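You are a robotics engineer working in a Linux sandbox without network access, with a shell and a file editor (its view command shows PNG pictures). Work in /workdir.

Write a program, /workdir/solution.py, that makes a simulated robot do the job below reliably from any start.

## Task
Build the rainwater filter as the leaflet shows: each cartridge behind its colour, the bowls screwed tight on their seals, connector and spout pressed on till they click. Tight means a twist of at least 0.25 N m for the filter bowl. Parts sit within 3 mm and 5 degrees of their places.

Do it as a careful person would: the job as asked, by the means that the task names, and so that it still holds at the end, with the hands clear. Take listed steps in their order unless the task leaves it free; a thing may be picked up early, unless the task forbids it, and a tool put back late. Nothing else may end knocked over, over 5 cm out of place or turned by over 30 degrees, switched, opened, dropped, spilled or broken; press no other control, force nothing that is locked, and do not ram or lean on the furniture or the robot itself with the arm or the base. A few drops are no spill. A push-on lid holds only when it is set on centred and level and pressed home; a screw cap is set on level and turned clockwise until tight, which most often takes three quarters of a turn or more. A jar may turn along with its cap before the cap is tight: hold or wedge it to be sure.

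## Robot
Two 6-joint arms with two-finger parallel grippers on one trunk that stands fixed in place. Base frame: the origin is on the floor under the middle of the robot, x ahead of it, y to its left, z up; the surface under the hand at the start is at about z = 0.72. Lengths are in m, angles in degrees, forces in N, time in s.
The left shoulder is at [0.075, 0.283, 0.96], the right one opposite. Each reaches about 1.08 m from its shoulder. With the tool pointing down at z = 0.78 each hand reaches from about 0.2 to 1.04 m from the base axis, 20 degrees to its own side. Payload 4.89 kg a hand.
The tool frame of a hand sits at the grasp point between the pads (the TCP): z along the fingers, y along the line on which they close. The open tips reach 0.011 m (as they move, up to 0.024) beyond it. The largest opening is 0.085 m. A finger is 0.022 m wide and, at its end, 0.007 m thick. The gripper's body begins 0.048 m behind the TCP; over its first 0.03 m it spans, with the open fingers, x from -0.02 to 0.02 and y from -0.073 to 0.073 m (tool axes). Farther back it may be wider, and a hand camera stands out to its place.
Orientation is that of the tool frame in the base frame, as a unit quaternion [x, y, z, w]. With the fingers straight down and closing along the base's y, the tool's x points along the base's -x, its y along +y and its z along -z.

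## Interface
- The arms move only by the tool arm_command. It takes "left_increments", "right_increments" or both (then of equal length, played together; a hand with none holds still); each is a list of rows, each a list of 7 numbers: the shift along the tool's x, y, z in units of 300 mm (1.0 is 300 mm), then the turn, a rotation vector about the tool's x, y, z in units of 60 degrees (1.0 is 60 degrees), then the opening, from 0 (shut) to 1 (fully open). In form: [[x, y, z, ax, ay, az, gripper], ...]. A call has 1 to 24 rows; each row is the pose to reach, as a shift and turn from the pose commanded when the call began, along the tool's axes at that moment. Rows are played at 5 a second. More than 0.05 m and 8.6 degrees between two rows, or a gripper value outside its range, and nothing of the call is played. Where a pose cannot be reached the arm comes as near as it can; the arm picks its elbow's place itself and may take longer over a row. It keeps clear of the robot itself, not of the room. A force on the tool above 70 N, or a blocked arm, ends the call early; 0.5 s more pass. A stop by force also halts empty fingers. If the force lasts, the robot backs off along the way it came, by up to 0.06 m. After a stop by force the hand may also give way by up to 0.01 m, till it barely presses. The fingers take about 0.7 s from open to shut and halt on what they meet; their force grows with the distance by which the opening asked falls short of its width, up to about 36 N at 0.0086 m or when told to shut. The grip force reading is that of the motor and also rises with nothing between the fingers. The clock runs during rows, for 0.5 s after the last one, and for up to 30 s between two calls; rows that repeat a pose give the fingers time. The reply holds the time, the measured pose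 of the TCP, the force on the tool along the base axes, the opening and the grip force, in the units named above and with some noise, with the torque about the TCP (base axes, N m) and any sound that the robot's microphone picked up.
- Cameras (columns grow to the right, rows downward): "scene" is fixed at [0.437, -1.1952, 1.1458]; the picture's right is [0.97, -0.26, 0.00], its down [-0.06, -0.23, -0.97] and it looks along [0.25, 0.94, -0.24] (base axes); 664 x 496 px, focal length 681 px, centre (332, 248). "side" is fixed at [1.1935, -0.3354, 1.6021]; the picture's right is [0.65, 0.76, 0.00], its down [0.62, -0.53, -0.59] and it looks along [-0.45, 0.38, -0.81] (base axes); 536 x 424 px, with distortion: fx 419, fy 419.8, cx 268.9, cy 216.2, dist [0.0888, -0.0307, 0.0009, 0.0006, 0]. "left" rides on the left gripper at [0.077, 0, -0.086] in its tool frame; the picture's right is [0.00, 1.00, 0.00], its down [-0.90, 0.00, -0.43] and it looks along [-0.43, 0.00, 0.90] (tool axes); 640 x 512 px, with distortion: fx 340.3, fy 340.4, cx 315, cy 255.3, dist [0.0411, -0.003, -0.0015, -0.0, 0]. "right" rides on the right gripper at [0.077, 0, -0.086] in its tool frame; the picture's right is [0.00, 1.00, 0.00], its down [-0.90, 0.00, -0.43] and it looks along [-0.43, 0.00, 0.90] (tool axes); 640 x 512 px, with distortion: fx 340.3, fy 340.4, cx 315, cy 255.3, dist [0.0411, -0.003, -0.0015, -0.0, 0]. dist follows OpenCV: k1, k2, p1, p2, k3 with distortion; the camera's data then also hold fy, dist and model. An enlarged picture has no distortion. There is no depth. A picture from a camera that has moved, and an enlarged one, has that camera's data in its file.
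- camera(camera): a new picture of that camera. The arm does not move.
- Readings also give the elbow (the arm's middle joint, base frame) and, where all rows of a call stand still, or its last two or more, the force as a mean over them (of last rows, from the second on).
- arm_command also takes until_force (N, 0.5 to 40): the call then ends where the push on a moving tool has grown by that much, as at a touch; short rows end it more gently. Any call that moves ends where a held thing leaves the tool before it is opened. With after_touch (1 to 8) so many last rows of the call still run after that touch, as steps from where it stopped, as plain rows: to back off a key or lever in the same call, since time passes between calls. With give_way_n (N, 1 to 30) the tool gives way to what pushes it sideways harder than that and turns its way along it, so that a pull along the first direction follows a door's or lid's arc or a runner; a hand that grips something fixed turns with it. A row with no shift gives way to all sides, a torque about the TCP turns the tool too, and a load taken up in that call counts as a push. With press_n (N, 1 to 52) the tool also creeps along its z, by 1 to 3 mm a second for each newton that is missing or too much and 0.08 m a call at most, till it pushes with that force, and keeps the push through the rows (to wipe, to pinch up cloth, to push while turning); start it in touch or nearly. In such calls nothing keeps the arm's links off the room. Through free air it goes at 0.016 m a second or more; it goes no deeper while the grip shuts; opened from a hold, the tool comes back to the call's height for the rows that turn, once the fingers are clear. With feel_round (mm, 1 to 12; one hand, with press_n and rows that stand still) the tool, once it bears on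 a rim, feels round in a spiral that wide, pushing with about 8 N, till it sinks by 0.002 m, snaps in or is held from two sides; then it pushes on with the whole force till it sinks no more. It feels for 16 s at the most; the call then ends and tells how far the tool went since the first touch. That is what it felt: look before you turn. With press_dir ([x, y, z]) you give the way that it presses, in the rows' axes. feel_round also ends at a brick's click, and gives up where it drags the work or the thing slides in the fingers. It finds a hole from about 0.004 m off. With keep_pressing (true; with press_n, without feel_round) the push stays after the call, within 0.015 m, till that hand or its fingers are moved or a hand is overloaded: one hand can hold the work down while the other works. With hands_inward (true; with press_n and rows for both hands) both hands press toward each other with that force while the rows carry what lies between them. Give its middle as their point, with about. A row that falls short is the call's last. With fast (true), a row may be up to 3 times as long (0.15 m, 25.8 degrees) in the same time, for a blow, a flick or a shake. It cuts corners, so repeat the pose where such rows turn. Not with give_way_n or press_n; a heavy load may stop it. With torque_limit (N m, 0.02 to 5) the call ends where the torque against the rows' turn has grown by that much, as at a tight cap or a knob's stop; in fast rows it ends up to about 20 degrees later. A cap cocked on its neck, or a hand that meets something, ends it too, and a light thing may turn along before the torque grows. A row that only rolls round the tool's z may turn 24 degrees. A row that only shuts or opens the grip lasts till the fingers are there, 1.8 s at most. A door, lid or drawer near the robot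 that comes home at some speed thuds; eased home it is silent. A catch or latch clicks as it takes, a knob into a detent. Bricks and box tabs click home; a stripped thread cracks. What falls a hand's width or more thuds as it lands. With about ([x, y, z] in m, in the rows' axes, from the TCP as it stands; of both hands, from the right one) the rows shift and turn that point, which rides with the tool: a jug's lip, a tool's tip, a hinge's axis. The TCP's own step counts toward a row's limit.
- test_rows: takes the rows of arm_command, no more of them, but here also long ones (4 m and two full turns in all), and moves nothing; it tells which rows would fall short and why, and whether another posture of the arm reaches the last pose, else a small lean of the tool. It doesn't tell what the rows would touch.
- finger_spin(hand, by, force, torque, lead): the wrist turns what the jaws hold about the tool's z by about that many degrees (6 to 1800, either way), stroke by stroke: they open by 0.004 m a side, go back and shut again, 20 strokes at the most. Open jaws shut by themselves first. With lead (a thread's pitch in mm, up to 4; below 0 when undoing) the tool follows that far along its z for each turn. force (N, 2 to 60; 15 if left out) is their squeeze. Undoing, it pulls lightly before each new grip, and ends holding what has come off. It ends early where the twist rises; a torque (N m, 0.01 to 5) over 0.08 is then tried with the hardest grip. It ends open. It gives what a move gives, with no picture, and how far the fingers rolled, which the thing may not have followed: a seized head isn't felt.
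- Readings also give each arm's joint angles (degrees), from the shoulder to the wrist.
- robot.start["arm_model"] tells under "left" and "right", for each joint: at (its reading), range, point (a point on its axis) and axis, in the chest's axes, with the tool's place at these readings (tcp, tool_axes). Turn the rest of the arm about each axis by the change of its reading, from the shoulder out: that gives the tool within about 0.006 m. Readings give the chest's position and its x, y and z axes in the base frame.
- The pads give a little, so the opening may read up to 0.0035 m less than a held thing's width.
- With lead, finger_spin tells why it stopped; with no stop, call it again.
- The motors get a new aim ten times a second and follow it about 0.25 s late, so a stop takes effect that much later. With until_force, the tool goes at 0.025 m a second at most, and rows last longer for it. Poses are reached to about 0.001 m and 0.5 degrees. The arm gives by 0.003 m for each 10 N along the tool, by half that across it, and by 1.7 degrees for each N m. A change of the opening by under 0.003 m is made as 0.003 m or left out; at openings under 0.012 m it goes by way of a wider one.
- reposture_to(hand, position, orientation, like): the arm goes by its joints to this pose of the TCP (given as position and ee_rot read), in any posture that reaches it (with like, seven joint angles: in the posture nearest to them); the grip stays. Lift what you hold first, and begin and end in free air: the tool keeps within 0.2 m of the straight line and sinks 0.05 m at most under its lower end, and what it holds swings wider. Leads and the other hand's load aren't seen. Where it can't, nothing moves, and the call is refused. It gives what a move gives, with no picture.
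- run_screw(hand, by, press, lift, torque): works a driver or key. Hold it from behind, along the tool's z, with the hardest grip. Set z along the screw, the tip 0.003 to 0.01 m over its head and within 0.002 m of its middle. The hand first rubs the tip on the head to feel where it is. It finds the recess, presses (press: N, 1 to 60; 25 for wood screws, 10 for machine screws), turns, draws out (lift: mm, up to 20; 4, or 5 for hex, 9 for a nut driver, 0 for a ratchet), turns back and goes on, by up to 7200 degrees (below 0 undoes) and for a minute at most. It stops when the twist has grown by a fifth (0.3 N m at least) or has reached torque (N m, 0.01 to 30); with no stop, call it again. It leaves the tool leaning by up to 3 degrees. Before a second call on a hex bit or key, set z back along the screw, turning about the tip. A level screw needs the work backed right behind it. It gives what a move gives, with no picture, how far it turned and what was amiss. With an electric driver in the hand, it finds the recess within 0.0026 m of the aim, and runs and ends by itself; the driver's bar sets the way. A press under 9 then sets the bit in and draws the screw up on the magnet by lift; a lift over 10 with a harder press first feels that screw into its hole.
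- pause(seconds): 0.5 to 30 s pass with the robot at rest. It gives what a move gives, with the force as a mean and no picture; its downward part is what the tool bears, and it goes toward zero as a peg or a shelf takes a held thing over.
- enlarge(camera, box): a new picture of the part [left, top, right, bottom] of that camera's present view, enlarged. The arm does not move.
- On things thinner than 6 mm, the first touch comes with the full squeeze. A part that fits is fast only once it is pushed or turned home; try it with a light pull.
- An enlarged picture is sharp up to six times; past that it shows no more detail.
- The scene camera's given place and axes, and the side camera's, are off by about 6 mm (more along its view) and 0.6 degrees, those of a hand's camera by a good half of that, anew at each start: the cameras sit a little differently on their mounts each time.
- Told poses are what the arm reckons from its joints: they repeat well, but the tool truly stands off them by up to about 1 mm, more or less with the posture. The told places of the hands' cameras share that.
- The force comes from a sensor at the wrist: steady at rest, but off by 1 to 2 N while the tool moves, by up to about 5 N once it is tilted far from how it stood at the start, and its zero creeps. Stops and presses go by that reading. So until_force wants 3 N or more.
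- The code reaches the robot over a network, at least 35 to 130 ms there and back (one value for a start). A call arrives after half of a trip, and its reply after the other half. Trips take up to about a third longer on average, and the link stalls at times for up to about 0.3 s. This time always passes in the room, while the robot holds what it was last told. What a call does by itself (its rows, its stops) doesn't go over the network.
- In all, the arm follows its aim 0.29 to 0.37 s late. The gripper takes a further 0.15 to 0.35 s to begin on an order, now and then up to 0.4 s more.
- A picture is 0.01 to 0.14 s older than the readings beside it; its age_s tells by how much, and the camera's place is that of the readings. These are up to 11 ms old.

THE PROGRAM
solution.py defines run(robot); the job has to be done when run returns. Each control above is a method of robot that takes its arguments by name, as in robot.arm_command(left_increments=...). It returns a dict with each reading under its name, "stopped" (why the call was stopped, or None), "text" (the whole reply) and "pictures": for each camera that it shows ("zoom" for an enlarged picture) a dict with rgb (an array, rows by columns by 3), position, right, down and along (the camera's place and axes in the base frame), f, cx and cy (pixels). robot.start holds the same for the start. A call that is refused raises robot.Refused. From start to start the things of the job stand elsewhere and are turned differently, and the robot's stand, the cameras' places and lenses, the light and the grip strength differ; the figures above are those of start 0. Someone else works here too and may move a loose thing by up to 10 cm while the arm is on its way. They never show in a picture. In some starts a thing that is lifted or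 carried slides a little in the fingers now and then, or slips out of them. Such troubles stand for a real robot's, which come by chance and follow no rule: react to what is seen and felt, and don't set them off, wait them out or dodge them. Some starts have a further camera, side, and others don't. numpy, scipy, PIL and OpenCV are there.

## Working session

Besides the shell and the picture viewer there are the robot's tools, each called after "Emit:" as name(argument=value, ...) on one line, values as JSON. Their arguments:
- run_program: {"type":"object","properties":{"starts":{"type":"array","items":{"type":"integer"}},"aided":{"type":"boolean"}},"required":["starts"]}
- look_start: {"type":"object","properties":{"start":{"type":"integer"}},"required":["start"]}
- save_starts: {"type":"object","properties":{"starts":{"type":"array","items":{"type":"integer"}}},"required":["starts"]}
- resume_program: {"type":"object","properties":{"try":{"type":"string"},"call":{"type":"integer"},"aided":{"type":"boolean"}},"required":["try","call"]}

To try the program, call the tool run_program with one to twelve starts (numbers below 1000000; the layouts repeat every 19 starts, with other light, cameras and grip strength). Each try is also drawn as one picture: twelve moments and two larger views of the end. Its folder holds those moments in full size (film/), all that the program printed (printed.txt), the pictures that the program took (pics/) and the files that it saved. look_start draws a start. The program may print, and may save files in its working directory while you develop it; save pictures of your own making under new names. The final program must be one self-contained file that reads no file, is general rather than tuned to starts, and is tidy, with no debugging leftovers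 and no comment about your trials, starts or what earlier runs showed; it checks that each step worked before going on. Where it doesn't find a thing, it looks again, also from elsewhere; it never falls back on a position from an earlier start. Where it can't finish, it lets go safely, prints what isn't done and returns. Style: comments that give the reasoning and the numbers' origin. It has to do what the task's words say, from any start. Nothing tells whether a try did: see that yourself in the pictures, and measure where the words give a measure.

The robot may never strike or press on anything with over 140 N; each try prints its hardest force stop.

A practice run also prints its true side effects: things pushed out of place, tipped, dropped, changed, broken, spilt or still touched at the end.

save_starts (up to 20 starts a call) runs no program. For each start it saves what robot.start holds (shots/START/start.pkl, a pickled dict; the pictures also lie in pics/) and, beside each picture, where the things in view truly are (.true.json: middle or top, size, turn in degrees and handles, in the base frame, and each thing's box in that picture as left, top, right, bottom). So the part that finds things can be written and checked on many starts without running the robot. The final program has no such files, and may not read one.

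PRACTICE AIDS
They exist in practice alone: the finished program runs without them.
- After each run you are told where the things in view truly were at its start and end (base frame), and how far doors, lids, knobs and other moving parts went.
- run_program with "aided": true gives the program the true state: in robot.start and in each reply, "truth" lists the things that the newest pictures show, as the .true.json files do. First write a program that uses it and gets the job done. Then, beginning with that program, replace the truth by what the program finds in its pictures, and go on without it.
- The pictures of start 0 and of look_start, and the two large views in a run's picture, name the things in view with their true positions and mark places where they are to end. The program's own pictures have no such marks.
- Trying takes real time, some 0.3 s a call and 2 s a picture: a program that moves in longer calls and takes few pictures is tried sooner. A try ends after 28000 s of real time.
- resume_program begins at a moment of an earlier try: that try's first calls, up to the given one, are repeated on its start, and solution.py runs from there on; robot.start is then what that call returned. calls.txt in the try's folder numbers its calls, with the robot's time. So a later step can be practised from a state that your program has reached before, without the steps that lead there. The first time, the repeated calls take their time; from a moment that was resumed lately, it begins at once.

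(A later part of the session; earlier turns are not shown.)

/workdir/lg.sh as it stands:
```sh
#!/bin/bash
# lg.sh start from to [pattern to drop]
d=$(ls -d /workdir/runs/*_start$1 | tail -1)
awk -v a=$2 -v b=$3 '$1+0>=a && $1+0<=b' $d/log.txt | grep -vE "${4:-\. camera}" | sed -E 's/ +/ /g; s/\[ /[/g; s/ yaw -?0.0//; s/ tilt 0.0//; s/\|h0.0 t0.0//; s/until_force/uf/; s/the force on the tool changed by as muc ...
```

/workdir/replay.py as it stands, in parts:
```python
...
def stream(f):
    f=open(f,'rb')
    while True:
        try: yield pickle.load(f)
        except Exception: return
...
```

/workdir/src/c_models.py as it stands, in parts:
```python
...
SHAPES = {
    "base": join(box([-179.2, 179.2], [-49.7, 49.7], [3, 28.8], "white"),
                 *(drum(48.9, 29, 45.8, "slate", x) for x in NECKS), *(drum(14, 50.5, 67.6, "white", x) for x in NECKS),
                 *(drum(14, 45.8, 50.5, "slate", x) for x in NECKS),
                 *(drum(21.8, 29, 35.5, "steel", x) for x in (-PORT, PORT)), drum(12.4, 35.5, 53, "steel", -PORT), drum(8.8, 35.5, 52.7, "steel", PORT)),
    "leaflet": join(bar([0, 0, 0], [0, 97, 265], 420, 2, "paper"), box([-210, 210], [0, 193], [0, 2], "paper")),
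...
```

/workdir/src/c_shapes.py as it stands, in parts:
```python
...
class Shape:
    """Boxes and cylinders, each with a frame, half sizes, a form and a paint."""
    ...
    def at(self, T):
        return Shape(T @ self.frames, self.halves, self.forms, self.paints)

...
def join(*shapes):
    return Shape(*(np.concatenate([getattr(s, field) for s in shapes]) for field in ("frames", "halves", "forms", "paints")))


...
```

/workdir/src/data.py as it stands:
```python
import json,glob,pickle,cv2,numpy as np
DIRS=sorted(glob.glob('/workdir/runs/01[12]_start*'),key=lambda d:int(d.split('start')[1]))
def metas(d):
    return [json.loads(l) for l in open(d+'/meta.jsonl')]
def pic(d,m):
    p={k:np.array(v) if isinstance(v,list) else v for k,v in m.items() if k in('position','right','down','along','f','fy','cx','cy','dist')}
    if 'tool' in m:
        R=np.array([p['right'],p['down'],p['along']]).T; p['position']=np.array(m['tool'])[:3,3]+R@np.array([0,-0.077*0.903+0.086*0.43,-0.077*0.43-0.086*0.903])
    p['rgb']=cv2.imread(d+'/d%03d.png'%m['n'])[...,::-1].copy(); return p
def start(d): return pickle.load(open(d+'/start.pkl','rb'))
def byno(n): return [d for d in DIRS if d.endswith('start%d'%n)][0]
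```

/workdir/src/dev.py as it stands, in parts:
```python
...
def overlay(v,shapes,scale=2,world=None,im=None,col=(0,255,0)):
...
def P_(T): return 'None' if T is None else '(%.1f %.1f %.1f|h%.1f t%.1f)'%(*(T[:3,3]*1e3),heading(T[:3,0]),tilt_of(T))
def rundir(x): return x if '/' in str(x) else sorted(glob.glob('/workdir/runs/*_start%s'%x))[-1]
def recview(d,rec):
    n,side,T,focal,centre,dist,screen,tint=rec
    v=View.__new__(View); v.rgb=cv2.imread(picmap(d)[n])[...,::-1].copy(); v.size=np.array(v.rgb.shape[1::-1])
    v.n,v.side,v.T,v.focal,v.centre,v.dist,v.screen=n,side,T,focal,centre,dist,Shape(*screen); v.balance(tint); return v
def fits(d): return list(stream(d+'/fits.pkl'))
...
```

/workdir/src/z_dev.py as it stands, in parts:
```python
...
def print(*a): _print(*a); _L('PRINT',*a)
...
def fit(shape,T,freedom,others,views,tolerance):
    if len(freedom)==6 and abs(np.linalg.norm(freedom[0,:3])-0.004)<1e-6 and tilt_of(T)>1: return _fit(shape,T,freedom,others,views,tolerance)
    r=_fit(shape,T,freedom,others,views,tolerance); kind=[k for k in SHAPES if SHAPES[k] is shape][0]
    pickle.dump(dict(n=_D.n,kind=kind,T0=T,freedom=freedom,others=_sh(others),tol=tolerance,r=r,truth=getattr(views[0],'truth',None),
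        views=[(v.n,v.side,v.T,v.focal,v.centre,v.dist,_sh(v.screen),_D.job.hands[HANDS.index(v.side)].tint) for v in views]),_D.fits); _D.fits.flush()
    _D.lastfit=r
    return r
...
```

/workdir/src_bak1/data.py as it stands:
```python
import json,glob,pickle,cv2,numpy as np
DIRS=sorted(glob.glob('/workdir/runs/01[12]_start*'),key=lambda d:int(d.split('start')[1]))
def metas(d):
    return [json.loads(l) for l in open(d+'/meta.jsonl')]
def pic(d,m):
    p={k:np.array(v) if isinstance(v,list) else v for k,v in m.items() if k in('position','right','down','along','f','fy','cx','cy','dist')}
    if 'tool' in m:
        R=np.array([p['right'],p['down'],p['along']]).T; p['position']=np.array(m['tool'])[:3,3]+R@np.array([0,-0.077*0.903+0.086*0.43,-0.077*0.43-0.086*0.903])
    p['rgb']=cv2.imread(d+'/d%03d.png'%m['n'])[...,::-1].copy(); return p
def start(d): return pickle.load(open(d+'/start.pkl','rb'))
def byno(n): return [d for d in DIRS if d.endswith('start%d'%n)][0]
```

Emit:
run_program(starts=[190,191,194,195,200,202], aided=true)

```text
start 190: the program ran to its end; ended at 832 s after 428 calls; force stops 0; side effects: none; picture: runs/024_start190/film.png
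truly, at the start (base frame, m): filter base middle [0.761, 0.009, 0.754], turned 163.0 degrees; bowl seal middle [0.62, -0.218, 0.735], turned -96.0 degrees; white cartridge middle [0.833, 0.277, 0.77], turned -96.0 degrees; bowl seal middle [0.705, -0.226, 0.735], turned -96.0 degrees; blue cartridge middle [0.658, 0.27, 0.77], turned -127.0 degrees; bowl seal middle [0.79, -0.234, 0.735], turned -96.0 degrees; black cartridge middle [0.737, 0.209, 0.77], turned -87.0 degrees; filter bowl middle [0.648, 0.353, 0.78], turned -85.0 degrees; filter bowl middle [0.74, 0.378, 0.78], turned -66.0 degrees; filter bowl middle [0.924, 0.372, 0.78], turned -109.0 degrees; hose connector middle [0.761, -0.405, 0.748], turned -59.0 degrees; swivel spout middle [0.914, -0.188, 0.735], turned 21.0 degrees; seal rest middle [0.705, -0.226, 0.726], turned -6.0 degrees; spout stand middle [0.911, -0.157, 0.735], turned -85.0 degrees
truly, at the end (base frame, m): filter base middle [0.759, 0.009, 0.754], turned 163.0 degrees; bowl seal middle [0.759, 0.009, 0.752], turned -77.0 degrees; white cartridge middle [0.845, -0.017, 0.818], turned -113.0 degrees; bowl seal middle [0.673, 0.036, 0.752], turned -83.0 degrees; blue cartridge middle [0.759, 0.009, 0.818], turned -114.0 degrees; bowl seal middle [0.846, -0.018, 0.752], turned -81.0 degrees; black cartridge middle [0.673, 0.036, 0.818], turned -104.0 degrees; filter bowl middle [0.759, 0.009, 0.815], turned -109.0 degrees; filter bowl middle [0.673, 0.035, 0.815], turned -106.0 degrees; filter bowl middle [0.846, -0.017, 0.815], turned -147.0 degrees; hose connector middle [0.909, -0.036, 0.783], turned -45.0 degrees; swivel spout middle [0.587, 0.062, 0.822], turned 163.0 degrees
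connector: the arm fell short
spout: it lies otherwise than was thought
the filter is built

start 191: the program ran to its end; ended at 777 s after 396 calls; force stops 0; side effects: none; picture: runs/024_start191/film.png
truly, at the start (base frame, m): filter base middle [0.752, 0.02, 0.754], turned 9.0 degrees; bowl seal middle [0.637, -0.317, 0.735], turned -113.0 degrees; white cartridge middle [0.759, 0.186, 0.77], turned -104.0 degrees; bowl seal middle [0.715, -0.351, 0.735], turned -113.0 degrees; blue cartridge middle [0.654, 0.168, 0.77], turned 155.0 degrees; bowl seal middle [0.794, -0.384, 0.735], turned -113.0 degrees; black cartridge middle [0.823, 0.157, 0.77], turned -97.0 degrees; filter bowl middle [0.609, 0.39, 0.78], turned -154.0 degrees; filter bowl middle [0.777, 0.337, 0.78], turned -70.0 degrees; filter bowl middle [0.89, 0.345, 0.78], turned -60.0 degrees; hose connector middle [0.92, -0.454, 0.748], turned -124.0 degrees; swivel spout middle [0.808, -0.161, 0.798], turned -110.0 degrees; seal rest middle [0.715, -0.351, 0.726], turned -23.0 degrees; spout stand middle [0.817, -0.138, 0.735], turned -110.0 degrees
truly, at the end (base frame, m): filter base middle [0.751, 0.021, 0.754], turned 9.0 degrees; bowl seal middle [0.751, 0.021, 0.752], turned -89.0 degrees; white cartridge middle [0.662, 0.006, 0.818], turned -110.0 degrees; bowl seal middle [0.662, 0.007, 0.752], turned -89.0 degrees; blue cartridge middle [0.751, 0.021, 0.818], turned 149.0 degrees; bowl seal middle [0.84, 0.035, 0.752], turned -90.0 degrees; black cartridge middle [0.84, 0.035, 0.818], turned -102.0 degrees; filter bowl middle [0.84, 0.035, 0.815], turned 164.0 degrees; filter bowl middle [0.751, 0.021, 0.815], turned -97.0 degrees; filter bowl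 middle [0.662, 0.007, 0.815], turned -89.0 degrees; hose connector middle [0.597, -0.004, 0.783], turned -86.0 degrees; swivel spout middle [0.93, 0.049, 0.822], turned 9.0 degrees
spout: the arm fell short
the filter is built

start 194: the program ran to its end; ended at 1076 s after 620 calls; force stops 0; side effects: none; picture: runs/024_start194/film.png
truly, at the start (base frame, m): filter base middle [0.574, 0.392, 0.754], turned 151.0 degrees; bowl seal middle [0.692, 0.108, 0.735], turned -73.0 degrees; white cartridge middle [0.566, 0.719, 0.77], turned -21.0 degrees; bowl seal middle [0.773, 0.133, 0.735], turned -73.0 degrees; blue cartridge middle [0.386, 0.601, 0.77], turned -13.0 degrees; bowl seal middle [0.854, 0.158, 0.735], turned -73.0 degrees; black cartridge middle [0.587, 0.601, 0.77], turned -21.0 degrees; filter bowl middle [0.21, 0.59, 0.78], turned -26.0 degrees; filter bowl middle [0.333, 0.696, 0.78], turned -40.0 degrees; filter bowl middle [0.391, 0.765, 0.78], turned -46.0 degrees; hose connector middle [0.94, 0.258, 0.748], turned -55.0 degrees; swivel spout middle [0.958, 0.324, 0.728], turned -90.0 degrees; seal rest middle [0.773, 0.133, 0.726], turned 17.0 degrees
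truly, at the end (base frame, m): filter base middle [0.572, 0.391, 0.754], turned 151.0 degrees; bowl seal middle [0.571, 0.392, 0.752], turned -41.0 degrees; white cartridge middle [0.651, 0.348, 0.818], turned -65.0 degrees; bowl seal middle [0.651, 0.349, 0.752], turned -57.0 degrees; blue cartridge middle [0.571, 0.391, 0.818], turned -42.0 degrees; bowl seal middle [0.493, 0.434, 0.752], turned -41.0 degrees; black cartridge middle [0.493, 0.435, 0.818], turned -34.0 degrees; filter bowl middle [0.493, 0.435, 0.815], turned -76.0 degrees; filter bowl middle [0.572, 0.391, 0.815], turned -98.0 degrees; filter bowl middle [0.651, 0.348, 0.815], turned -111.0 degrees; hose connector middle [0.709, 0.316, 0.783], turned -55.0 degrees; swivel spout middle [0.606, 0.226, 0.728], turned -90.0 degrees
bowl: it slipped out of the fingers
spout: there is no clear way
spout: there is no clear way
spout: there is no clear way
spout: there is no clear way
spout: there is no clear way
spout: there is no clear way
spout: there is no clear way
spout: there is no clear way
spout: there is no clear way
giving up: the spout could not be fitted
not done: the spout

start 195: the program ran to its end; ended at 840 s after 442 calls; force stops 0; side effects: none; picture: runs/024_start195/film.png
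truly, at the start (base frame, m): filter base middle [0.695, 0.013, 0.754], turned 94.0 degrees; bowl seal middle [0.542, -0.261, 0.735], turned -83.0 degrees; white cartridge middle [0.783, 0.259, 0.77], turned 88.0 degrees; bowl seal middle [0.627, -0.25, 0.735], turned -83.0 degrees; blue cartridge middle [0.565, 0.186, 0.77], turned -54.0 degrees; bowl seal middle [0.711, -0.239, 0.735], turned -83.0 degrees; black cartridge middle [0.68, 0.278, 0.77], turned -68.0 degrees; filter bowl middle [0.585, 0.372, 0.78], turned -127.0 degrees; filter bowl middle [0.7, 0.371, 0.78], turned -119.0 degrees; filter bowl middle [0.859, 0.409, 0.78], turned -85.0 degrees; hose connector middle [0.779, -0.365, 0.748], turned 111.0 degrees; swivel spout middle [0.808, -0.149, 0.798], turned -93.0 degrees; seal rest middle [0.627, -0.25, 0.726], turned 7.0 degrees; spout stand middle [0.81, -0.124, 0.735], turned -93.0 degrees
truly, at the end (base frame, m): filter base middle [0.692, 0.013, 0.754], turned 94.0 degrees; bowl seal middle [0.699, -0.077, 0.752], turned -62.0 degrees; white cartridge middle [0.698, -0.077, 0.818], turned 62.0 degrees; bowl seal middle [0.686, 0.103, 0.752], turned -47.0 degrees; blue cartridge middle [0.692, 0.013, 0.818], turned -72.0 degrees; bowl seal middle [0.693, 0.013, 0.752], turned -60.0 degrees; black cartridge middle [0.687, 0.103, 0.818], turned -64.0 degrees; filter bowl middle [0.698, -0.077, 0.815], turned -176.0 degrees; filter bowl middle [0.692, 0.013, 0.815], turned -163.0 degrees; filter bowl middle [0.687, 0.103, 0.815], turned -119.0 degrees; hose connector middle [0.702, -0.143, 0.783], turned 179.0 degrees; swivel spout middle [0.681, 0.193, 0.822], turned 95.0 degrees
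the filter is built

start 200: the program ran to its end; ended at 800 s after 402 calls; force stops 0; side effects: none; picture: runs/024_start200/film.png
truly, at the start (base frame, m): filter base middle [0.749, 0.063, 0.754], turned 142.0 degrees; bowl seal middle [0.611, -0.26, 0.735], turned -90.0 degrees; white cartridge middle [0.816, 0.341, 0.77], turned -89.0 degrees; bowl seal middle [0.696, -0.26, 0.735], turned -90.0 degrees; blue cartridge middle [0.587, 0.276, 0.77], turned -27.0 degrees; bowl seal middle [0.781, -0.259, 0.735], turned -90.0 degrees; black cartridge middle [0.8, 0.281, 0.77], turned -168.0 degrees; filter bowl middle [0.648, 0.376, 0.78], turned 38.0 degrees; filter bowl middle [0.757, 0.428, 0.78], turned -72.0 degrees; filter bowl middle [0.955, 0.282, 0.78], turned -107.0 degrees; hose connector middle [0.756, -0.386, 0.748], turned -74.0 degrees; swivel spout middle [0.88, -0.222, 0.798], turned -102.0 degrees; seal rest middle [0.696, -0.26, 0.726], turned 0.0 degrees; spout stand middle [0.885, -0.198, 0.735], turned -102.0 degrees
truly, at the end (base frame, m): filter base middle [0.748, 0.065, 0.754], turned 142.0 degrees; bowl seal middle [0.748, 0.065, 0.752], turned -70.0 degrees; white cartridge middle [0.819, 0.009, 0.818], turned -142.0 degrees; bowl seal middle [0.676, 0.12, 0.752], turned -46.0 degrees; blue cartridge middle [0.747, 0.065, 0.818], turned -50.0 degrees; bowl seal middle [0.819, 0.009, 0.752], turned -68.0 degrees; black cartridge middle [0.677, 0.12, 0.818], turned -176.0 degrees; filter bowl middle [0.748, 0.065, 0.815], turned -6.0 degrees; filter bowl middle [0.818, 0.009, 0.815], turned -118.0 degrees; filter bowl middle [0.677, 0.12, 0.815], turned -122.0 degrees; hose connector middle [0.871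, -0.032, 0.783], turned -67.0 degrees; swivel spout middle [0.606, 0.176, 0.822], turned 142.0 degrees
connector: the arm fell short
the filter is built

start 202: the program ran to its end; ended at 968 s after 491 calls; force stops 0; side effects: none; picture: runs/024_start202/film.png
truly, at the start (base frame, m): filter base middle [0.551, 0.359, 0.754], turned -69.0 degrees; bowl seal middle [0.711, 0.105, 0.735], turned -31.0 degrees; white cartridge middle [0.516, 0.688, 0.77], turned -8.0 degrees; bowl seal middle [0.754, 0.178, 0.735], turned -31.0 degrees; blue cartridge middle [0.373, 0.501, 0.77], turned -156.0 degrees; bowl seal middle [0.796, 0.231, 0.741], turned 6.0 degrees; black cartridge middle [0.428, 0.627, 0.77], turned -48.0 degrees; filter bowl middle [0.217, 0.571, 0.78], turned -74.0 degrees; filter bowl middle [0.339, 0.66, 0.78], turned 5.0 degrees; filter bowl middle [0.446, 0.814, 0.78], turned -77.0 degrees; hose connector middle [0.91, 0.119, 0.748], turned -61.0 degrees; swivel spout middle [0.836, 0.257, 0.737], turned 164.0 degrees; seal rest middle [0.754, 0.178, 0.726], turned 59.0 degrees
truly, at the end (base frame, m): filter base middle [0.553, 0.361, 0.754], turned -69.0 degrees; bowl seal middle [0.52, 0.445, 0.752], turned 5.0 degrees; white cartridge middle [0.52, 0.444, 0.818], turned -32.0 degrees; bowl seal middle [0.553, 0.36, 0.752], turned -10.0 degrees; blue cartridge middle [0.553, 0.361, 0.818], turned 165.0 degrees; bowl seal middle [0.585, 0.276, 0.752], turned -66.0 degrees; black cartridge middle [0.585, 0.277, 0.818], turned -102.0 degrees; filter bowl middle [0.553, 0.361, 0.815], turned -134.0 degrees; filter bowl middle [0.52, 0.445, 0.815], turned -43.0 degrees; filter bowl middle [0.585, 0.277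, 0.815], turned -86.0 degrees; hose connector middle [0.497, 0.507, 0.783], turned 34.0 degrees; swivel spout middle [0.618, 0.193, 0.822], turned -66.0 degrees
seal: it lies otherwise than was thought
bowl: it slipped out of the fingers
bowl: it slipped out of the fingers
the filter is built
```

```bash
cd /workdir; for s in 190 191 194 195 200 202; do d=runs/024_start$s; echo == $s; grep -E "PLAN|PRINT|DONE|POKE|STROKES|END|labels" $d/log.txt | sed -E 's/ +/ /g; s/ yaw 0.0//; s/\|h0.0 t0.0//; s/grip \([^)]*\) //' | grep -vE "DONE (seal|white|blue|black)|PLAN (white|blue|black|bowl)|PLAN seal|STROKES" | cut -c1-150 | awk '!/no clear way/ || c++<1' | head -24; done
```

```text
== 190
 31 88 labels ('white', 'blue', 'black') (759.9 9.1 719.3|h163.1 t0.0) err [-1.1 0.1 0.6] yaw 0.1 tilt 0.0
 220 420 DONE bowl 1086.4214362217467 err [ 0.2 1.3 -0.7] tilt 0.0
 286 548 DONE bowl 1086.8435834495153 err [-0.2 -1.2 -0.7] tilt 0.0
 351 671 DONE bowl 1087.2659303055336 err [-0.1 -0.7 -0.9] tilt 0.0
 351 671 PLAN connector (759.8 -403.4 720.0) right cost 66 way press final
 372 710 PRINT connector: the arm fell short
 375 714 DONE connector 0 err [-1.7 0.5 0.4] tilt 1.0
 375 714 PLAN spout (867.4 -134.6 748.0|h20.7 t100.7) right cost 204 way press final
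 379 722 PRINT spout: it lies otherwise than was thought
 382 726 PLAN spout (871.0 -131.6 742.1|h18.4 t98.1) right cost 50 way set (693.8 -298.0 733.4|h30.0 t94.0)
 405 787 PLAN spout (693.3 -297.9 733.4|h29.6 t94.0) right cost 155 way press final
 427 827 DONE spout 0 err [-0.9 -0.8 -1.4] yaw 0.2 tilt 0.0
 428 832 PRINT the filter is built
 428 832 END real 1791 cpu 83
== 191
 31 87 labels ('white', 'blue', 'black') (750.6 20.0 720.1|h8.9 t0.0) err [-1.4 -0. 1.4] yaw -0.1 tilt 0.0
 220 425 DONE bowl 1085.776032381803 err [-0.6 -1.4 -0.8] tilt 0.0
 284 554 DONE bowl 1087.4642437469556 err [ 1. -1.2 -1. ] tilt 0.0
 349 684 DONE bowl 1087.0705213497845 err [ 0.4 -1.2 -0.7] tilt 0.0
 349 684 PLAN connector (918.3 -452.7 720.0) right cost 21 way press final
 371 728 DONE connector 0 err [-1.3 0.1 0.2] tilt 1.0
 371 728 PLAN spout (815.7 -136.9 732.0|h-110.5 t0.0) right cost 171 way press final
 392 767 PRINT spout: the arm fell short
 395 772 DONE spout 0 err [-1.6 0.3 -1.3] yaw 0.1 tilt 0.0
 396 777 PRINT the filter is built
 396 777 END real 1644 cpu 50
== 194
 32 90 labels ('white', 'blue', 'black') (574.0 394.9 719.2|h151.8 t0.0) err [-0. 2.9 0.5] yaw 0.8 tilt 0.0
 224 438 DONE bowl 1087.1330569410134 err [ 1.7 1.3 -0.9] tilt 0.0
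 235 456 PRINT bowl: it slipped out of the fingers
 306 586 DONE bowl 1086.2835223687869 err [ 0.3 0. -0.9] tilt 0.0
 369 704 DONE bowl 1085.791963963993 err [ 0.7 1. -0.8] tilt 0.0
 369 704 PLAN connector (938.1 257.2 720.0) left cost 10 way press final
 390 740 DONE connector 0 err [-0.6 0.3 0.1] tilt 2.0
 390 740 PLAN spout (892.2 349.5 732.5|h-90.5 t94.4) left cost 37 way set (540.5 248.6 733.4|h-90.0 t94.0)
 412 801 PLAN spout (540.3 251.3 733.4|h-91.4 t94.0) left cost 181 way press final
 422 816 PRINT spout: there is no clear way
 435 834 PLAN spout (540.3 251.3 733.4|h-91.4 t94.0) left cost 181 way press final
 458 864 PLAN spout (540.3 251.3 733.4|h-91.4 t94.0) left cost 181 way press final
 481 893 PLAN spout (540.3 251.3 733.4|h-91.4 t94.0) left cost 181 way press final
 504 923 PLAN spout (540.3 251.3 733.4|h-91.4 t94.0) left cost 181 way press final
 527 953 PLAN spout (540.3 251.3 733.4|h-91.4 t94.0) left cost 181 way press final
 550 982 PLAN spout (540.3 251.3 733.4|h-91.4 t94.0) left cost 181 way press final
 573 1012 PLAN spout (540.3 251.3 733.4|h-91.4 t94.0) left cost 181 way press final
 596 1042 PLAN spout (540.3 251.3 733.4|h-91.4 t94.0) left cost 181 way press final
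 619 1071 PRINT giving up: the spout could not be fitted
 620 1076 PRINT not done: the spout
 620 1076 END real 2128 cpu 113
== 195
 31 88 labels ('white', 'blue', 'black') (694.5 12.7 720.0|h94.0 t0.0) err [-0.5 -0.3 1.3] yaw -0.0 tilt 0.0
 230 443 DONE bowl 1086.8121769683253 err [ 0.6 -0.3 -1. ] tilt 0.0
 294 566 DONE bowl 1087.4874406900628 err [ 1. -0.5 -0.8] tilt 0.0
 358 691 DONE bowl 1085.7667843083782 err [ 0.7 -0.2 -1.1] tilt 0.0
 358 691 PLAN connector (779.1 -365.3 720.0) right cost 27 way press final
 388 742 DONE connector 0 err [-0.3 -5.1 0.5] tilt 2.0
 388 742 PLAN spout (809.7 -124.3 732.0|h-91.3 t0.0) right cost 12 way slide (683.2 163.3 755.0|h53.6 t0.0)
 411 787 PLAN spout (681.2 168.2 759.0|h52.6 t0.0) right cost 116 way press final
 440 833 DONE spout 0 err [-0.1 0.5 -0.9] yaw -1.5 tilt 0.0
 442 840 PRINT the filter is built
 442 840 END real 1909 cpu 61
== 200
 31 87 labels ('white', 'blue', 'black') (749.6 63.8 719.6|h141.9 t0.0) err [0.6 0.8 0.9] yaw -0.1 tilt 0.0
 225 446 DONE bowl 1086.1901766133128 err [-0.3 0.2 -0.9] tilt 0.0
 288 570 DONE bowl 1085.8384861269735 err [ 1. -1.5 -0.8] tilt 0.0
 352 698 DONE bowl 1086.2365888499905 err [-0.2 -0.5 -0.9] tilt 0.0
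 352 698 PLAN connector (756.3 -383.9 720.0) right cost 46 way press final
 374 741 PRINT connector: the arm fell short
 377 745 DONE connector 0 err [-1.3 1.1 0.5] tilt 1.0
 377 745 PLAN spout (884.4 -197.1 732.0|h-101.3 t0.0) left cost 158 way press final
 401 795 DONE spout 0 err [-0. 1.2 -0.7] yaw 0.4 tilt 0.0
 402 800 PRINT the filter is built
 402 800 END real 1751 cpu 65
== 202
 28 80 labels ('white', 'blue', 'black') (549.1 359.1 719.8|h-68.9 t0.0) err [-1.9 0.1 1.1] yaw 0.1 tilt 0.0
 74 171 PLAN spout (878.5 314.8 730.1|h160.2 t89.9) left cost 56 way set (867.9 294.9 733.4|h-120.0 t94.0)
 100 214 PRINT seal: it lies otherwise than was thought
 197 371 PRINT bowl: it slipped out of the fingers
 270 509 DONE bowl 1087.9712999353562 err [ 0.9 0.1 -0.7] tilt 0.0
 337 638 DONE bowl 1086.4568095711704 err [ 2.7 1. -1. ] tilt 0.0
 349 662 PRINT bowl: it slipped out of the fingers
 422 810 DONE bowl 1086.0000664525453 err [ 0.8 0.3 -0.8] tilt 0.0
 422 810 PLAN connector (907.1 120.2 720.0) left cost 24 way press final
 445 852 DONE connector 0 err [ 0.7 -0.1 0.3] tilt 1.0
 445 852 PLAN spout (866.5 294.6 733.4|h-119.3 t94.0) left cost 25 way set (347.9 654.9 733.4|h-30.0 t94.0)
 468 924 PLAN spout (346.4 656.0 733.4|h-31.1 t94.0) left cost 151 way press final
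 490 964 DONE spout 0 err [-0.6 -0.5 -1.6] yaw -3.2 tilt 0.0
 491 968 PRINT the filter is built
 491 968 END real 1952 cpu 103
```

View /workdir/runs/024_start190/film.png

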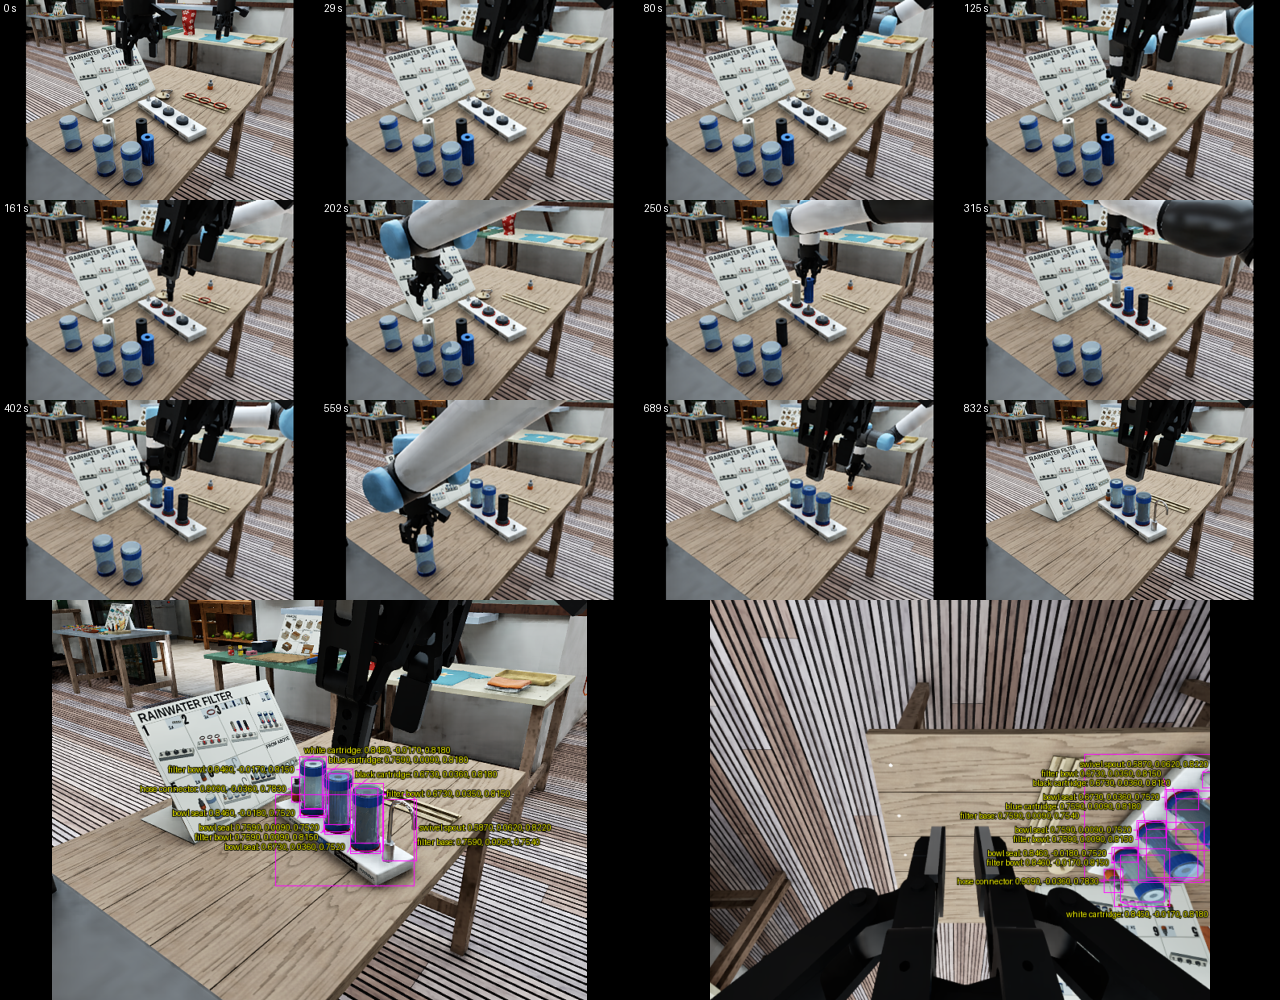

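```bash
cd /workdir; W=210 ./lg.sh 190 360 379 'camera|enlarge'; echo; W=210 ./lg.sh 191 383 393 'camera|enlarge'; echo;  W=210 ./lg.sh 195 369 388 'camera|enlarge'
```

```text
 360 689 . r 1 (756.4 -401.9 788.8|h165.0 t171.8) w12.8 F [-0.3 -0.2 1.1] Tz0.05 
 361 690 . r 1 (756.4 -401.9 788.8|h165.0 t171.8) w12.8 F [0.1 0.1 1.1] Tz0.04 
 362 692 . r 6 (756.9 -401.9 828.2|h165.0 t171.8) w12.8 F [0. -0.2 -0.1] 
 363 696 . r 17 (904.0 -36.6 861.1|h178.0 t171.9) w12.8 F [0. -0.2 0.2] 
 364 696 refine base [364] rating 0.90 moved [-1. 1.5 0.2] (757.9 9.5 719.9|h163.2 t0.0) err [-1.1 0.5 1.2] yaw 0.2
 365 696 hold connector q0.66 w67 moved [-0.3 -0. -0. ] (907.2 -36.5 792.3|h13.0 t0.4) err [-1.6 0.4 0.8]
 366 697 . r 3 (903.5 -34.3 849.7|h178.1 t171.5) w12.8 F [-0.1 -0.1 0.3] 
 367 699 . r 3 (904.2 -35.5 844.8|h178.5 t171.5) w12.8 F [0.3 -0.2 0.4] Tz0.05 
 368 700 . r 6 {'uf': 4} (903.1 -35.1 836.6|h178.5 t171.5) w12.8 F [0.2 -0.4 2.6] 
 369 704 . r 14 {'press_n': 28} (903.7 -35.1 823.5|h178.5 t170.7) w12.8 F [-4.4 -1.7 27.8] Tz0.05 heard: snap
 370 707 . r 1 (903.6 -35.2 823.5|h178.5 t170.6) w17.2 F [-0.1 -0.1 0.3] Tz0.04 
 371 708 . r 1 (903.6 -35.2 823.6|h178.5 t170.6) w17.2 F [0.3 -0.1 0.5] Tz0.04 
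 372 710 . r 8 (893.4 -34.8 876.0|h178.5 t171.3) w17.2 F [0.6 0.2 -0.1] 
 372 710 PRINT connector: the arm fell short
 373 711 . r 1 (893.4 -34.8 875.9|h178.5 t171.3) w27.3 F [0.5 -0.4 -0.1] 
 374 712 . r 1 (893.4 -34.8 876.0|h178.5 t171.3) w27.3 F [0.5 0. 0. ] 
 375 714 . r 6 (886.8 -35.1 915.4|h178.5 t171.3) w27.3 F [0.3 -0.4 -0.2] 
 375 714 DONE connector 0 err [-1.7 0.5 0.4] tilt 1.0
 375 714 ==== STEP spout x 0.156 mem 328
 375 714 PLAN spout (867.4 -134.6 748.0|h20.7 t100.7) right cost 204 grip (-4.3 20.0 53.8|h-78.0 t120.0) way press final
 376 720 . r 22 (891.9 -254.6 832.8|h-63.8 t138.2) w22.4 F [0.1 0.3 2.6] cpu0.5 
 377 720 refine spout [377] rating 0.46 moved [2.2 1.8 -5.7] (869.6 -132.8 742.3|h19.5 t98.2) err [-0.2 1.6 -2.9] yaw -1.5 tilt 100.0
 377 720 refine stand [377] rating 0.63 moved [1. -0.7 0. ] (911.2 -157.7 720.0) err [0.2 -0.7 -0.2]
 378 722 . r 6 (886.9 -215.5 789.5|h-64.3 t140.6) w22.4 F [-0.1 -0.1 2.4] 
 379 722 refine spout [379] rating 0.48 moved [1.2 1.2 0.4] (870.8 -131.7 742.7|h18.6 t98.4) err [0.3 2.1 -2.7] yaw -2.4 tilt 100.0
 379 722 refine spout [379, 377] rating 0.48 moved [0.2 0.1 -0.6] (871.0 -131.6 742.1|h18.4 t98.1) err [0.3 2.1 -3. ] yaw -2.6 tilt 100.0
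 379 722 PRINT spout: it lies otherwise than was thought

 383 753 . r 17 (906.1 31.0 854.8|h-80.8 t135.1) w8.1 F [0.2 0.4 -0.9] 
 384 753 refine base [384] rating 0.65 moved [0.9 -0.3 0.3] (750.6 20.8 720.0|h9.1 t0.0) err [-0.4 -0.2 1.3] yaw 0.1
 384 753 refine base [384, 363] rating 0.67 moved [-0.2 0.1 -0.2] (750.5 20.9 719.8|h9.1 t0.0) err [-0.5 -0.1 1.1] yaw 0.1
 385 753 hold spout q0.45 w81 moved [0.1 0.7 0.4] (904.0 46.8 793.2|h8.9 t0.3) err [-0.4 1.3 -0.8] yaw -0.1 tilt 1.0
 386 755 . r 3 (907.1 30.5 842.9|h-80.8 t135.1) w8.1 F [0.8 0.6 -1.2] Tz0.09 
 387 756 . r 4 (906.3 29.8 837.7|h-80.8 t135.1) w8.1 F [0.4 0.4 -1.1] Tz0.07 
 388 758 . r 6 {'uf': 4} (906.6 30.0 828.4|h-80.6 t135.4) w8.1 F [0.2 1.1 -1.2] Tz0.06 
 389 762 . r 14 {'press_n': 28} (907.4 30.1 814.0|h-80.2 t134.2) w8.1 F [-1.2 2.6 27.2] Tz0.10 heard: snap
 390 764 . r 1 (907.4 30.1 813.9|h-80.6 t134.1) w14.8 F [0.4 0.5 -0.8] Tz0.07 
 391 765 . r 1 (907.4 30.1 814.0|h-80.6 t134.1) w14.8 F [0.4 0.3 -0.6] Tz0.07 
 392 767 . r 8 (915.8 -18.7 846.4|h-80.6 t135.3) w14.8 F [0.4 0.7 -1.3] Tz0.05 
 392 767 PRINT spout: the arm fell short
 393 769 . r 1 (915.7 -18.6 846.3|h-80.6 t135.3) w24.7 F [0.4 0.7 -1.1] Tz0.05 

 369 711 . r 6 (779.2 -364.6 828.8|h-179.7 t179.9) w12.9 F [0.4 -0.4 -0.6] 
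 370 714 . r 12 (702.4 -143.0 862.0|h-116.2 t179.7) w12.9 F [0.8 -1.1 0. ] 
 371 714 refine base [371] rating 0.50 moved [0.2 -5.2 0.6] (692.9 7.6 720.0|h93.6 t0.0) err [0.9 -5.4 1.3] yaw -0.4
 372 714 hold connector q0.70 w141 moved [-0.1 -0.2 0.2] (702.1 -143.0 792.7|h63.4 t0.3) err [0.3 -1. 0.2]
 373 716 . r 3 (702.9 -148.1 850.6|h-116.2 t179.7) w12.9 F [0.8 -0.2 0.3] 
 374 718 . r 4 (702.8 -148.0 845.3|h-116.2 t179.6) w12.9 F [0.5 0.5 0. ] 
 375 719 . r 6 {'uf': 4} (702.7 -148.2 842.4|h-116.2 t179.6) w12.9 F [0.8 -0.4 1.6] stopped in row 5 (right hand): TOUCH; the commanded pose now lies on the row's line, as far along as the tool got
 376 721 . r 6 {'press_n': 7} (702.9 -148.2 842.4|h-116.1 t179.6) w12.9 F [-1. -1.2 7.4] Tz0.04 
 377 722 . r 3 (702.8 -148.2 842.4|h-116.1 t179.6) w12.9 F [0.9 -0.1 0.8] 
 378 724 . r 3 (701.0 -149.2 845.3|h-115.7 t179.8) w12.9 F [0.4 0.3 0.3] 
 379 725 . r 6 {'uf': 4} (702.2 -149.7 842.3|h-115.7 t179.8) w12.9 F [0.6 -0.2 0.9] stopped in row 5 (right hand): TOUCH; the commanded pose now lies on the row's line, as far along as the tool got
 380 727 . r 6 {'press_n': 7} (702.0 -149.5 842.3|h-116.2 t179.9) w12.9 F [-0.6 -0.7 7. ] Tz0.04 
 381 728 . r 3 (701.9 -149.5 842.3|h-116.1 t179.7) w12.9 F [0.6 -0.5 0.5] 
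 382 730 . r 3 (702.5 -146.5 845.4|h-116.1 t179.7) w12.9 F [0.6 -0.4 0.4] 
 383 731 . r 6 {'uf': 4} (703.4 -146.5 841.4|h-116.1 t179.7) w12.9 F [0.6 -0.1 -0.4] stopped in row 5 (right hand): TOUCH; the commanded pose now lies on the row's line, as far along as the tool got
 384 733 . r 6 {'press_n': 7} (702.9 -146.4 836.3|h-116.2 t179.4) w12.9 F [-2.1 1.2 5.2] Tz0.05 
 385 737 . r 14 {'press_n': 28} (703.8 -145.5 824.2|h-116.1 t179.4) w13.2 F [-5.7 3.4 27.2] Tz0.06 heard: snap
 386 739 . r 1 (703.7 -145.4 824.3|h-116.1 t179.4) w17.7 F [0.2 -0.2 0.5] 
 387 740 . r 1 (703.7 -145.4 824.3|h-116.1 t179.4) w17.7 F [0.5 -0.5 0.4] Tz0.04 
 388 742 . r 8 (703.0 -147.2 881.1|h-116.1 t179.8) w17.7 F [1.1 -0.1 0.1] 
 388 742 DONE connector 0 err [-0.3 -5.1 0.5] tilt 2.0
 388 742 ==== STEP spout x 0.156 mem 332
 388 742 PLAN spout (809.7 -124.3 732.0|h-91.3 t0.0) right cost 12 grip (0.0 0.0 100.1|h180.0 t180.0) way slide (683.2 163.3 755.0|h53.6 t0.0)
```

```bash
cd /workdir; cat > /tmp/c1.py <<'E'
exec(open('/workdir/src/dev.py').read())
import re
for n,name,kw,rep in stream(rundir(190)+'/calls.pkl'):
    if n in(369,370,372): print(n,{k:(np.array(v).round(3)[[0,-1]].tolist() if 'incr' in k else v) for k,v in kw.items()}); print([l for l in rep['text'].split('\n') if not l.startswith(('left','chest'))]); print([k for k in rep if not k.startswith(('left','right'))])
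E
python3 /tmp/c1.py; grep -n "press_n" runs/0{0,1}*/log.txt -A3 | grep -v -E "camera|refine" | sed -E 's/ +/ /g' | cut -c1-150 | grep -A3 -m4 "press_n': 2"
```

```text
369 {'right_increments': [[0.0, 0.0, 0.0, 0.0, 0.0, 0.0, 0.0], [0.0, 0.0, 0.0, 0.0, 0.0, 0.0, 0.0]], 'press_n': 28, 'press_dir': [0.1469271786561376, -0.0007500842653221295, 0.9891470272642706]}
['clock: 704.0', 'right_position: [0.9037, -0.0351, 0.8235]', 'right_ee_rot: [0.013, 0.997, -0.001, 0.081]', 'right_ft_force: [-4.4, -1.7, 27.8]', 'right_mean force: [-2.95, -1.61, 20.86]', 'right_torque: [-0.05, -0.03, 0.05]', 'right_width: 0.0128', 'right_gripper_force: 42.8', 'right_joint angles: [17.0, 69.3, 0.0, 30.1, 108.1, 92.9, 18.2]', 'right_elbow: [0.438, -0.2969, 1.1099]', "right joints allow a turn about the tool's z of: [150.0, -190.0]", 'heard: snap']
['stopped', 'text', 'clock', 'chest position', 'chest axes', 'heard', 'truth', 'pictures']
370 {'right_increments': [[0.0, 0.0, 0.0, 0.0, 0.0, 0.0, 0.202], [0.0, 0.0, 0.0, 0.0, 0.0, 0.0, 0.202]]}
['clock: 706.6', 'right_position: [0.9036, -0.0352, 0.8235]', 'right_ee_rot: [0.013, 0.997, -0.001, 0.082]', 'right_ft_force: [-0.1, -0.1, 0.3]', 'right_mean force: [0.06, -0.14, 0.61]', 'right_torque: [0.03, 0.0, 0.04]', 'right_width: 0.0172', 'right_gripper_force: 0.0', 'right_joint angles: [17.0, 68.9, 0.0, 30.7, 108.5, 93.0, 18.3]', 'right_elbow: [0.437, -0.2973, 1.113]', "right joints allow a turn about the tool's z of: [150.0, -190.0]"]
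['stopped', 'text', 'clock', 'chest position', 'chest axes', 'truth', 'pictures']
372 {'right_increments': [[-0.0, 0.0, -0.023, 0.0, 0.0, 0.0, 0.202], [0.0, 0.0, -0.233, 0.0, 0.0, 0.0, 0.202]]}
['clock: 709.8', 'right_position: [0.8934, -0.0348, 0.876]', 'right_ee_rot: [0.013, 0.997, 0.0, 0.076]', 'right_ft_force: [0.6, 0.2, -0.1]', 'right_mean force: [0.27, 0.05, -0.05]', 'right_torque: [0.0, 0.08, 0.01]', 'right_width: 0.0172', 'right_gripper_force: 0.0', 'right_joint angles: [17.1, 65.2, 0.0, 30.2, 103.7, 92.7, 18.4]', 'right_elbow: [0.4271, -0.3, 1.1378]', "right joints allow a turn about the tool's z of: [150.0, -190.0]"]
['stopped', 'text', 'clock', 'chest position', 'chest axes', 'truth', 'pictures']
runs/015_start199/log.txt:867: 619 1093 . r 14 {'press_n': 28} (774.3 105.0 826.1|h-88.7 t179.6) w12.9 F [-1.6 -5.2 22.5] Tz0.04 heard: snap
runs/015_start199/log.txt-868- 620 1095 . r 1 (774.1 104.8 826.2|h-88.7 t179.4) w17.1 F [ 1. -1.9 0. ] Tz0.03 
runs/015_start199/log.txt-869- 621 1096 . r 1 (774.1 104.7 826.1|h-88.7 t179.4) w17.1 F [ 0.7 -2.2 0.2] Tz0.03 
runs/015_start199/log.txt-870- 622 1098 . r 8 (773.8 106.1 882.0|h-88.7 t179.3) w17.1 F [ 1.2 -1.1 -0.5] Tz-0.02 
```

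```bash
cd /workdir; cat > /tmp/s6.py <<'E'
exec(open('/workdir/src/dev.py').read())
d=rundir(195); f=[f for f in fits(d) if f['n']==371][0]; v=recview(d,f['views'][0]); oth=Shape(*f['others']); print(P_(f['T0']),P_(f['r'][0]),f['r'][1:])
for tol in (0.001,0.002,0.003,0.006,0.012):
    T,q,w=fit(SHAPES['base'],f['T0'],f['freedom'],oth,[v],tol); print(tol,P_(T),'%.2f %.0f'%(q,w))
im=overlay(v,[SHAPES['base'].at(f['r'][0])],2,join(SHAPES['base'].at(f['r'][0]),oth,v.screen)); cv2.imwrite('v/a.png',im)
E
python3 /tmp/s6.py
```

```text
(692.7 12.8 720.0|h93.5 t0.0) (692.9 7.6 720.0|h93.6 t0.0) (np.float64(0.5731191767488557), np.float64(151.40823448957997))
0.001 (692.7 11.8 720.0|h93.5 t0.0) 0.65 137
0.002 (692.7 11.8 720.0|h93.6 t0.0) 0.64 138
0.003 (692.7 11.8 720.0|h93.6 t0.0) 0.64 138
0.006 (692.9 7.6 720.0|h93.6 t0.0) 0.57 151
0.012 (692.9 7.6 720.0|h93.6 t0.0) 0.57 151
```

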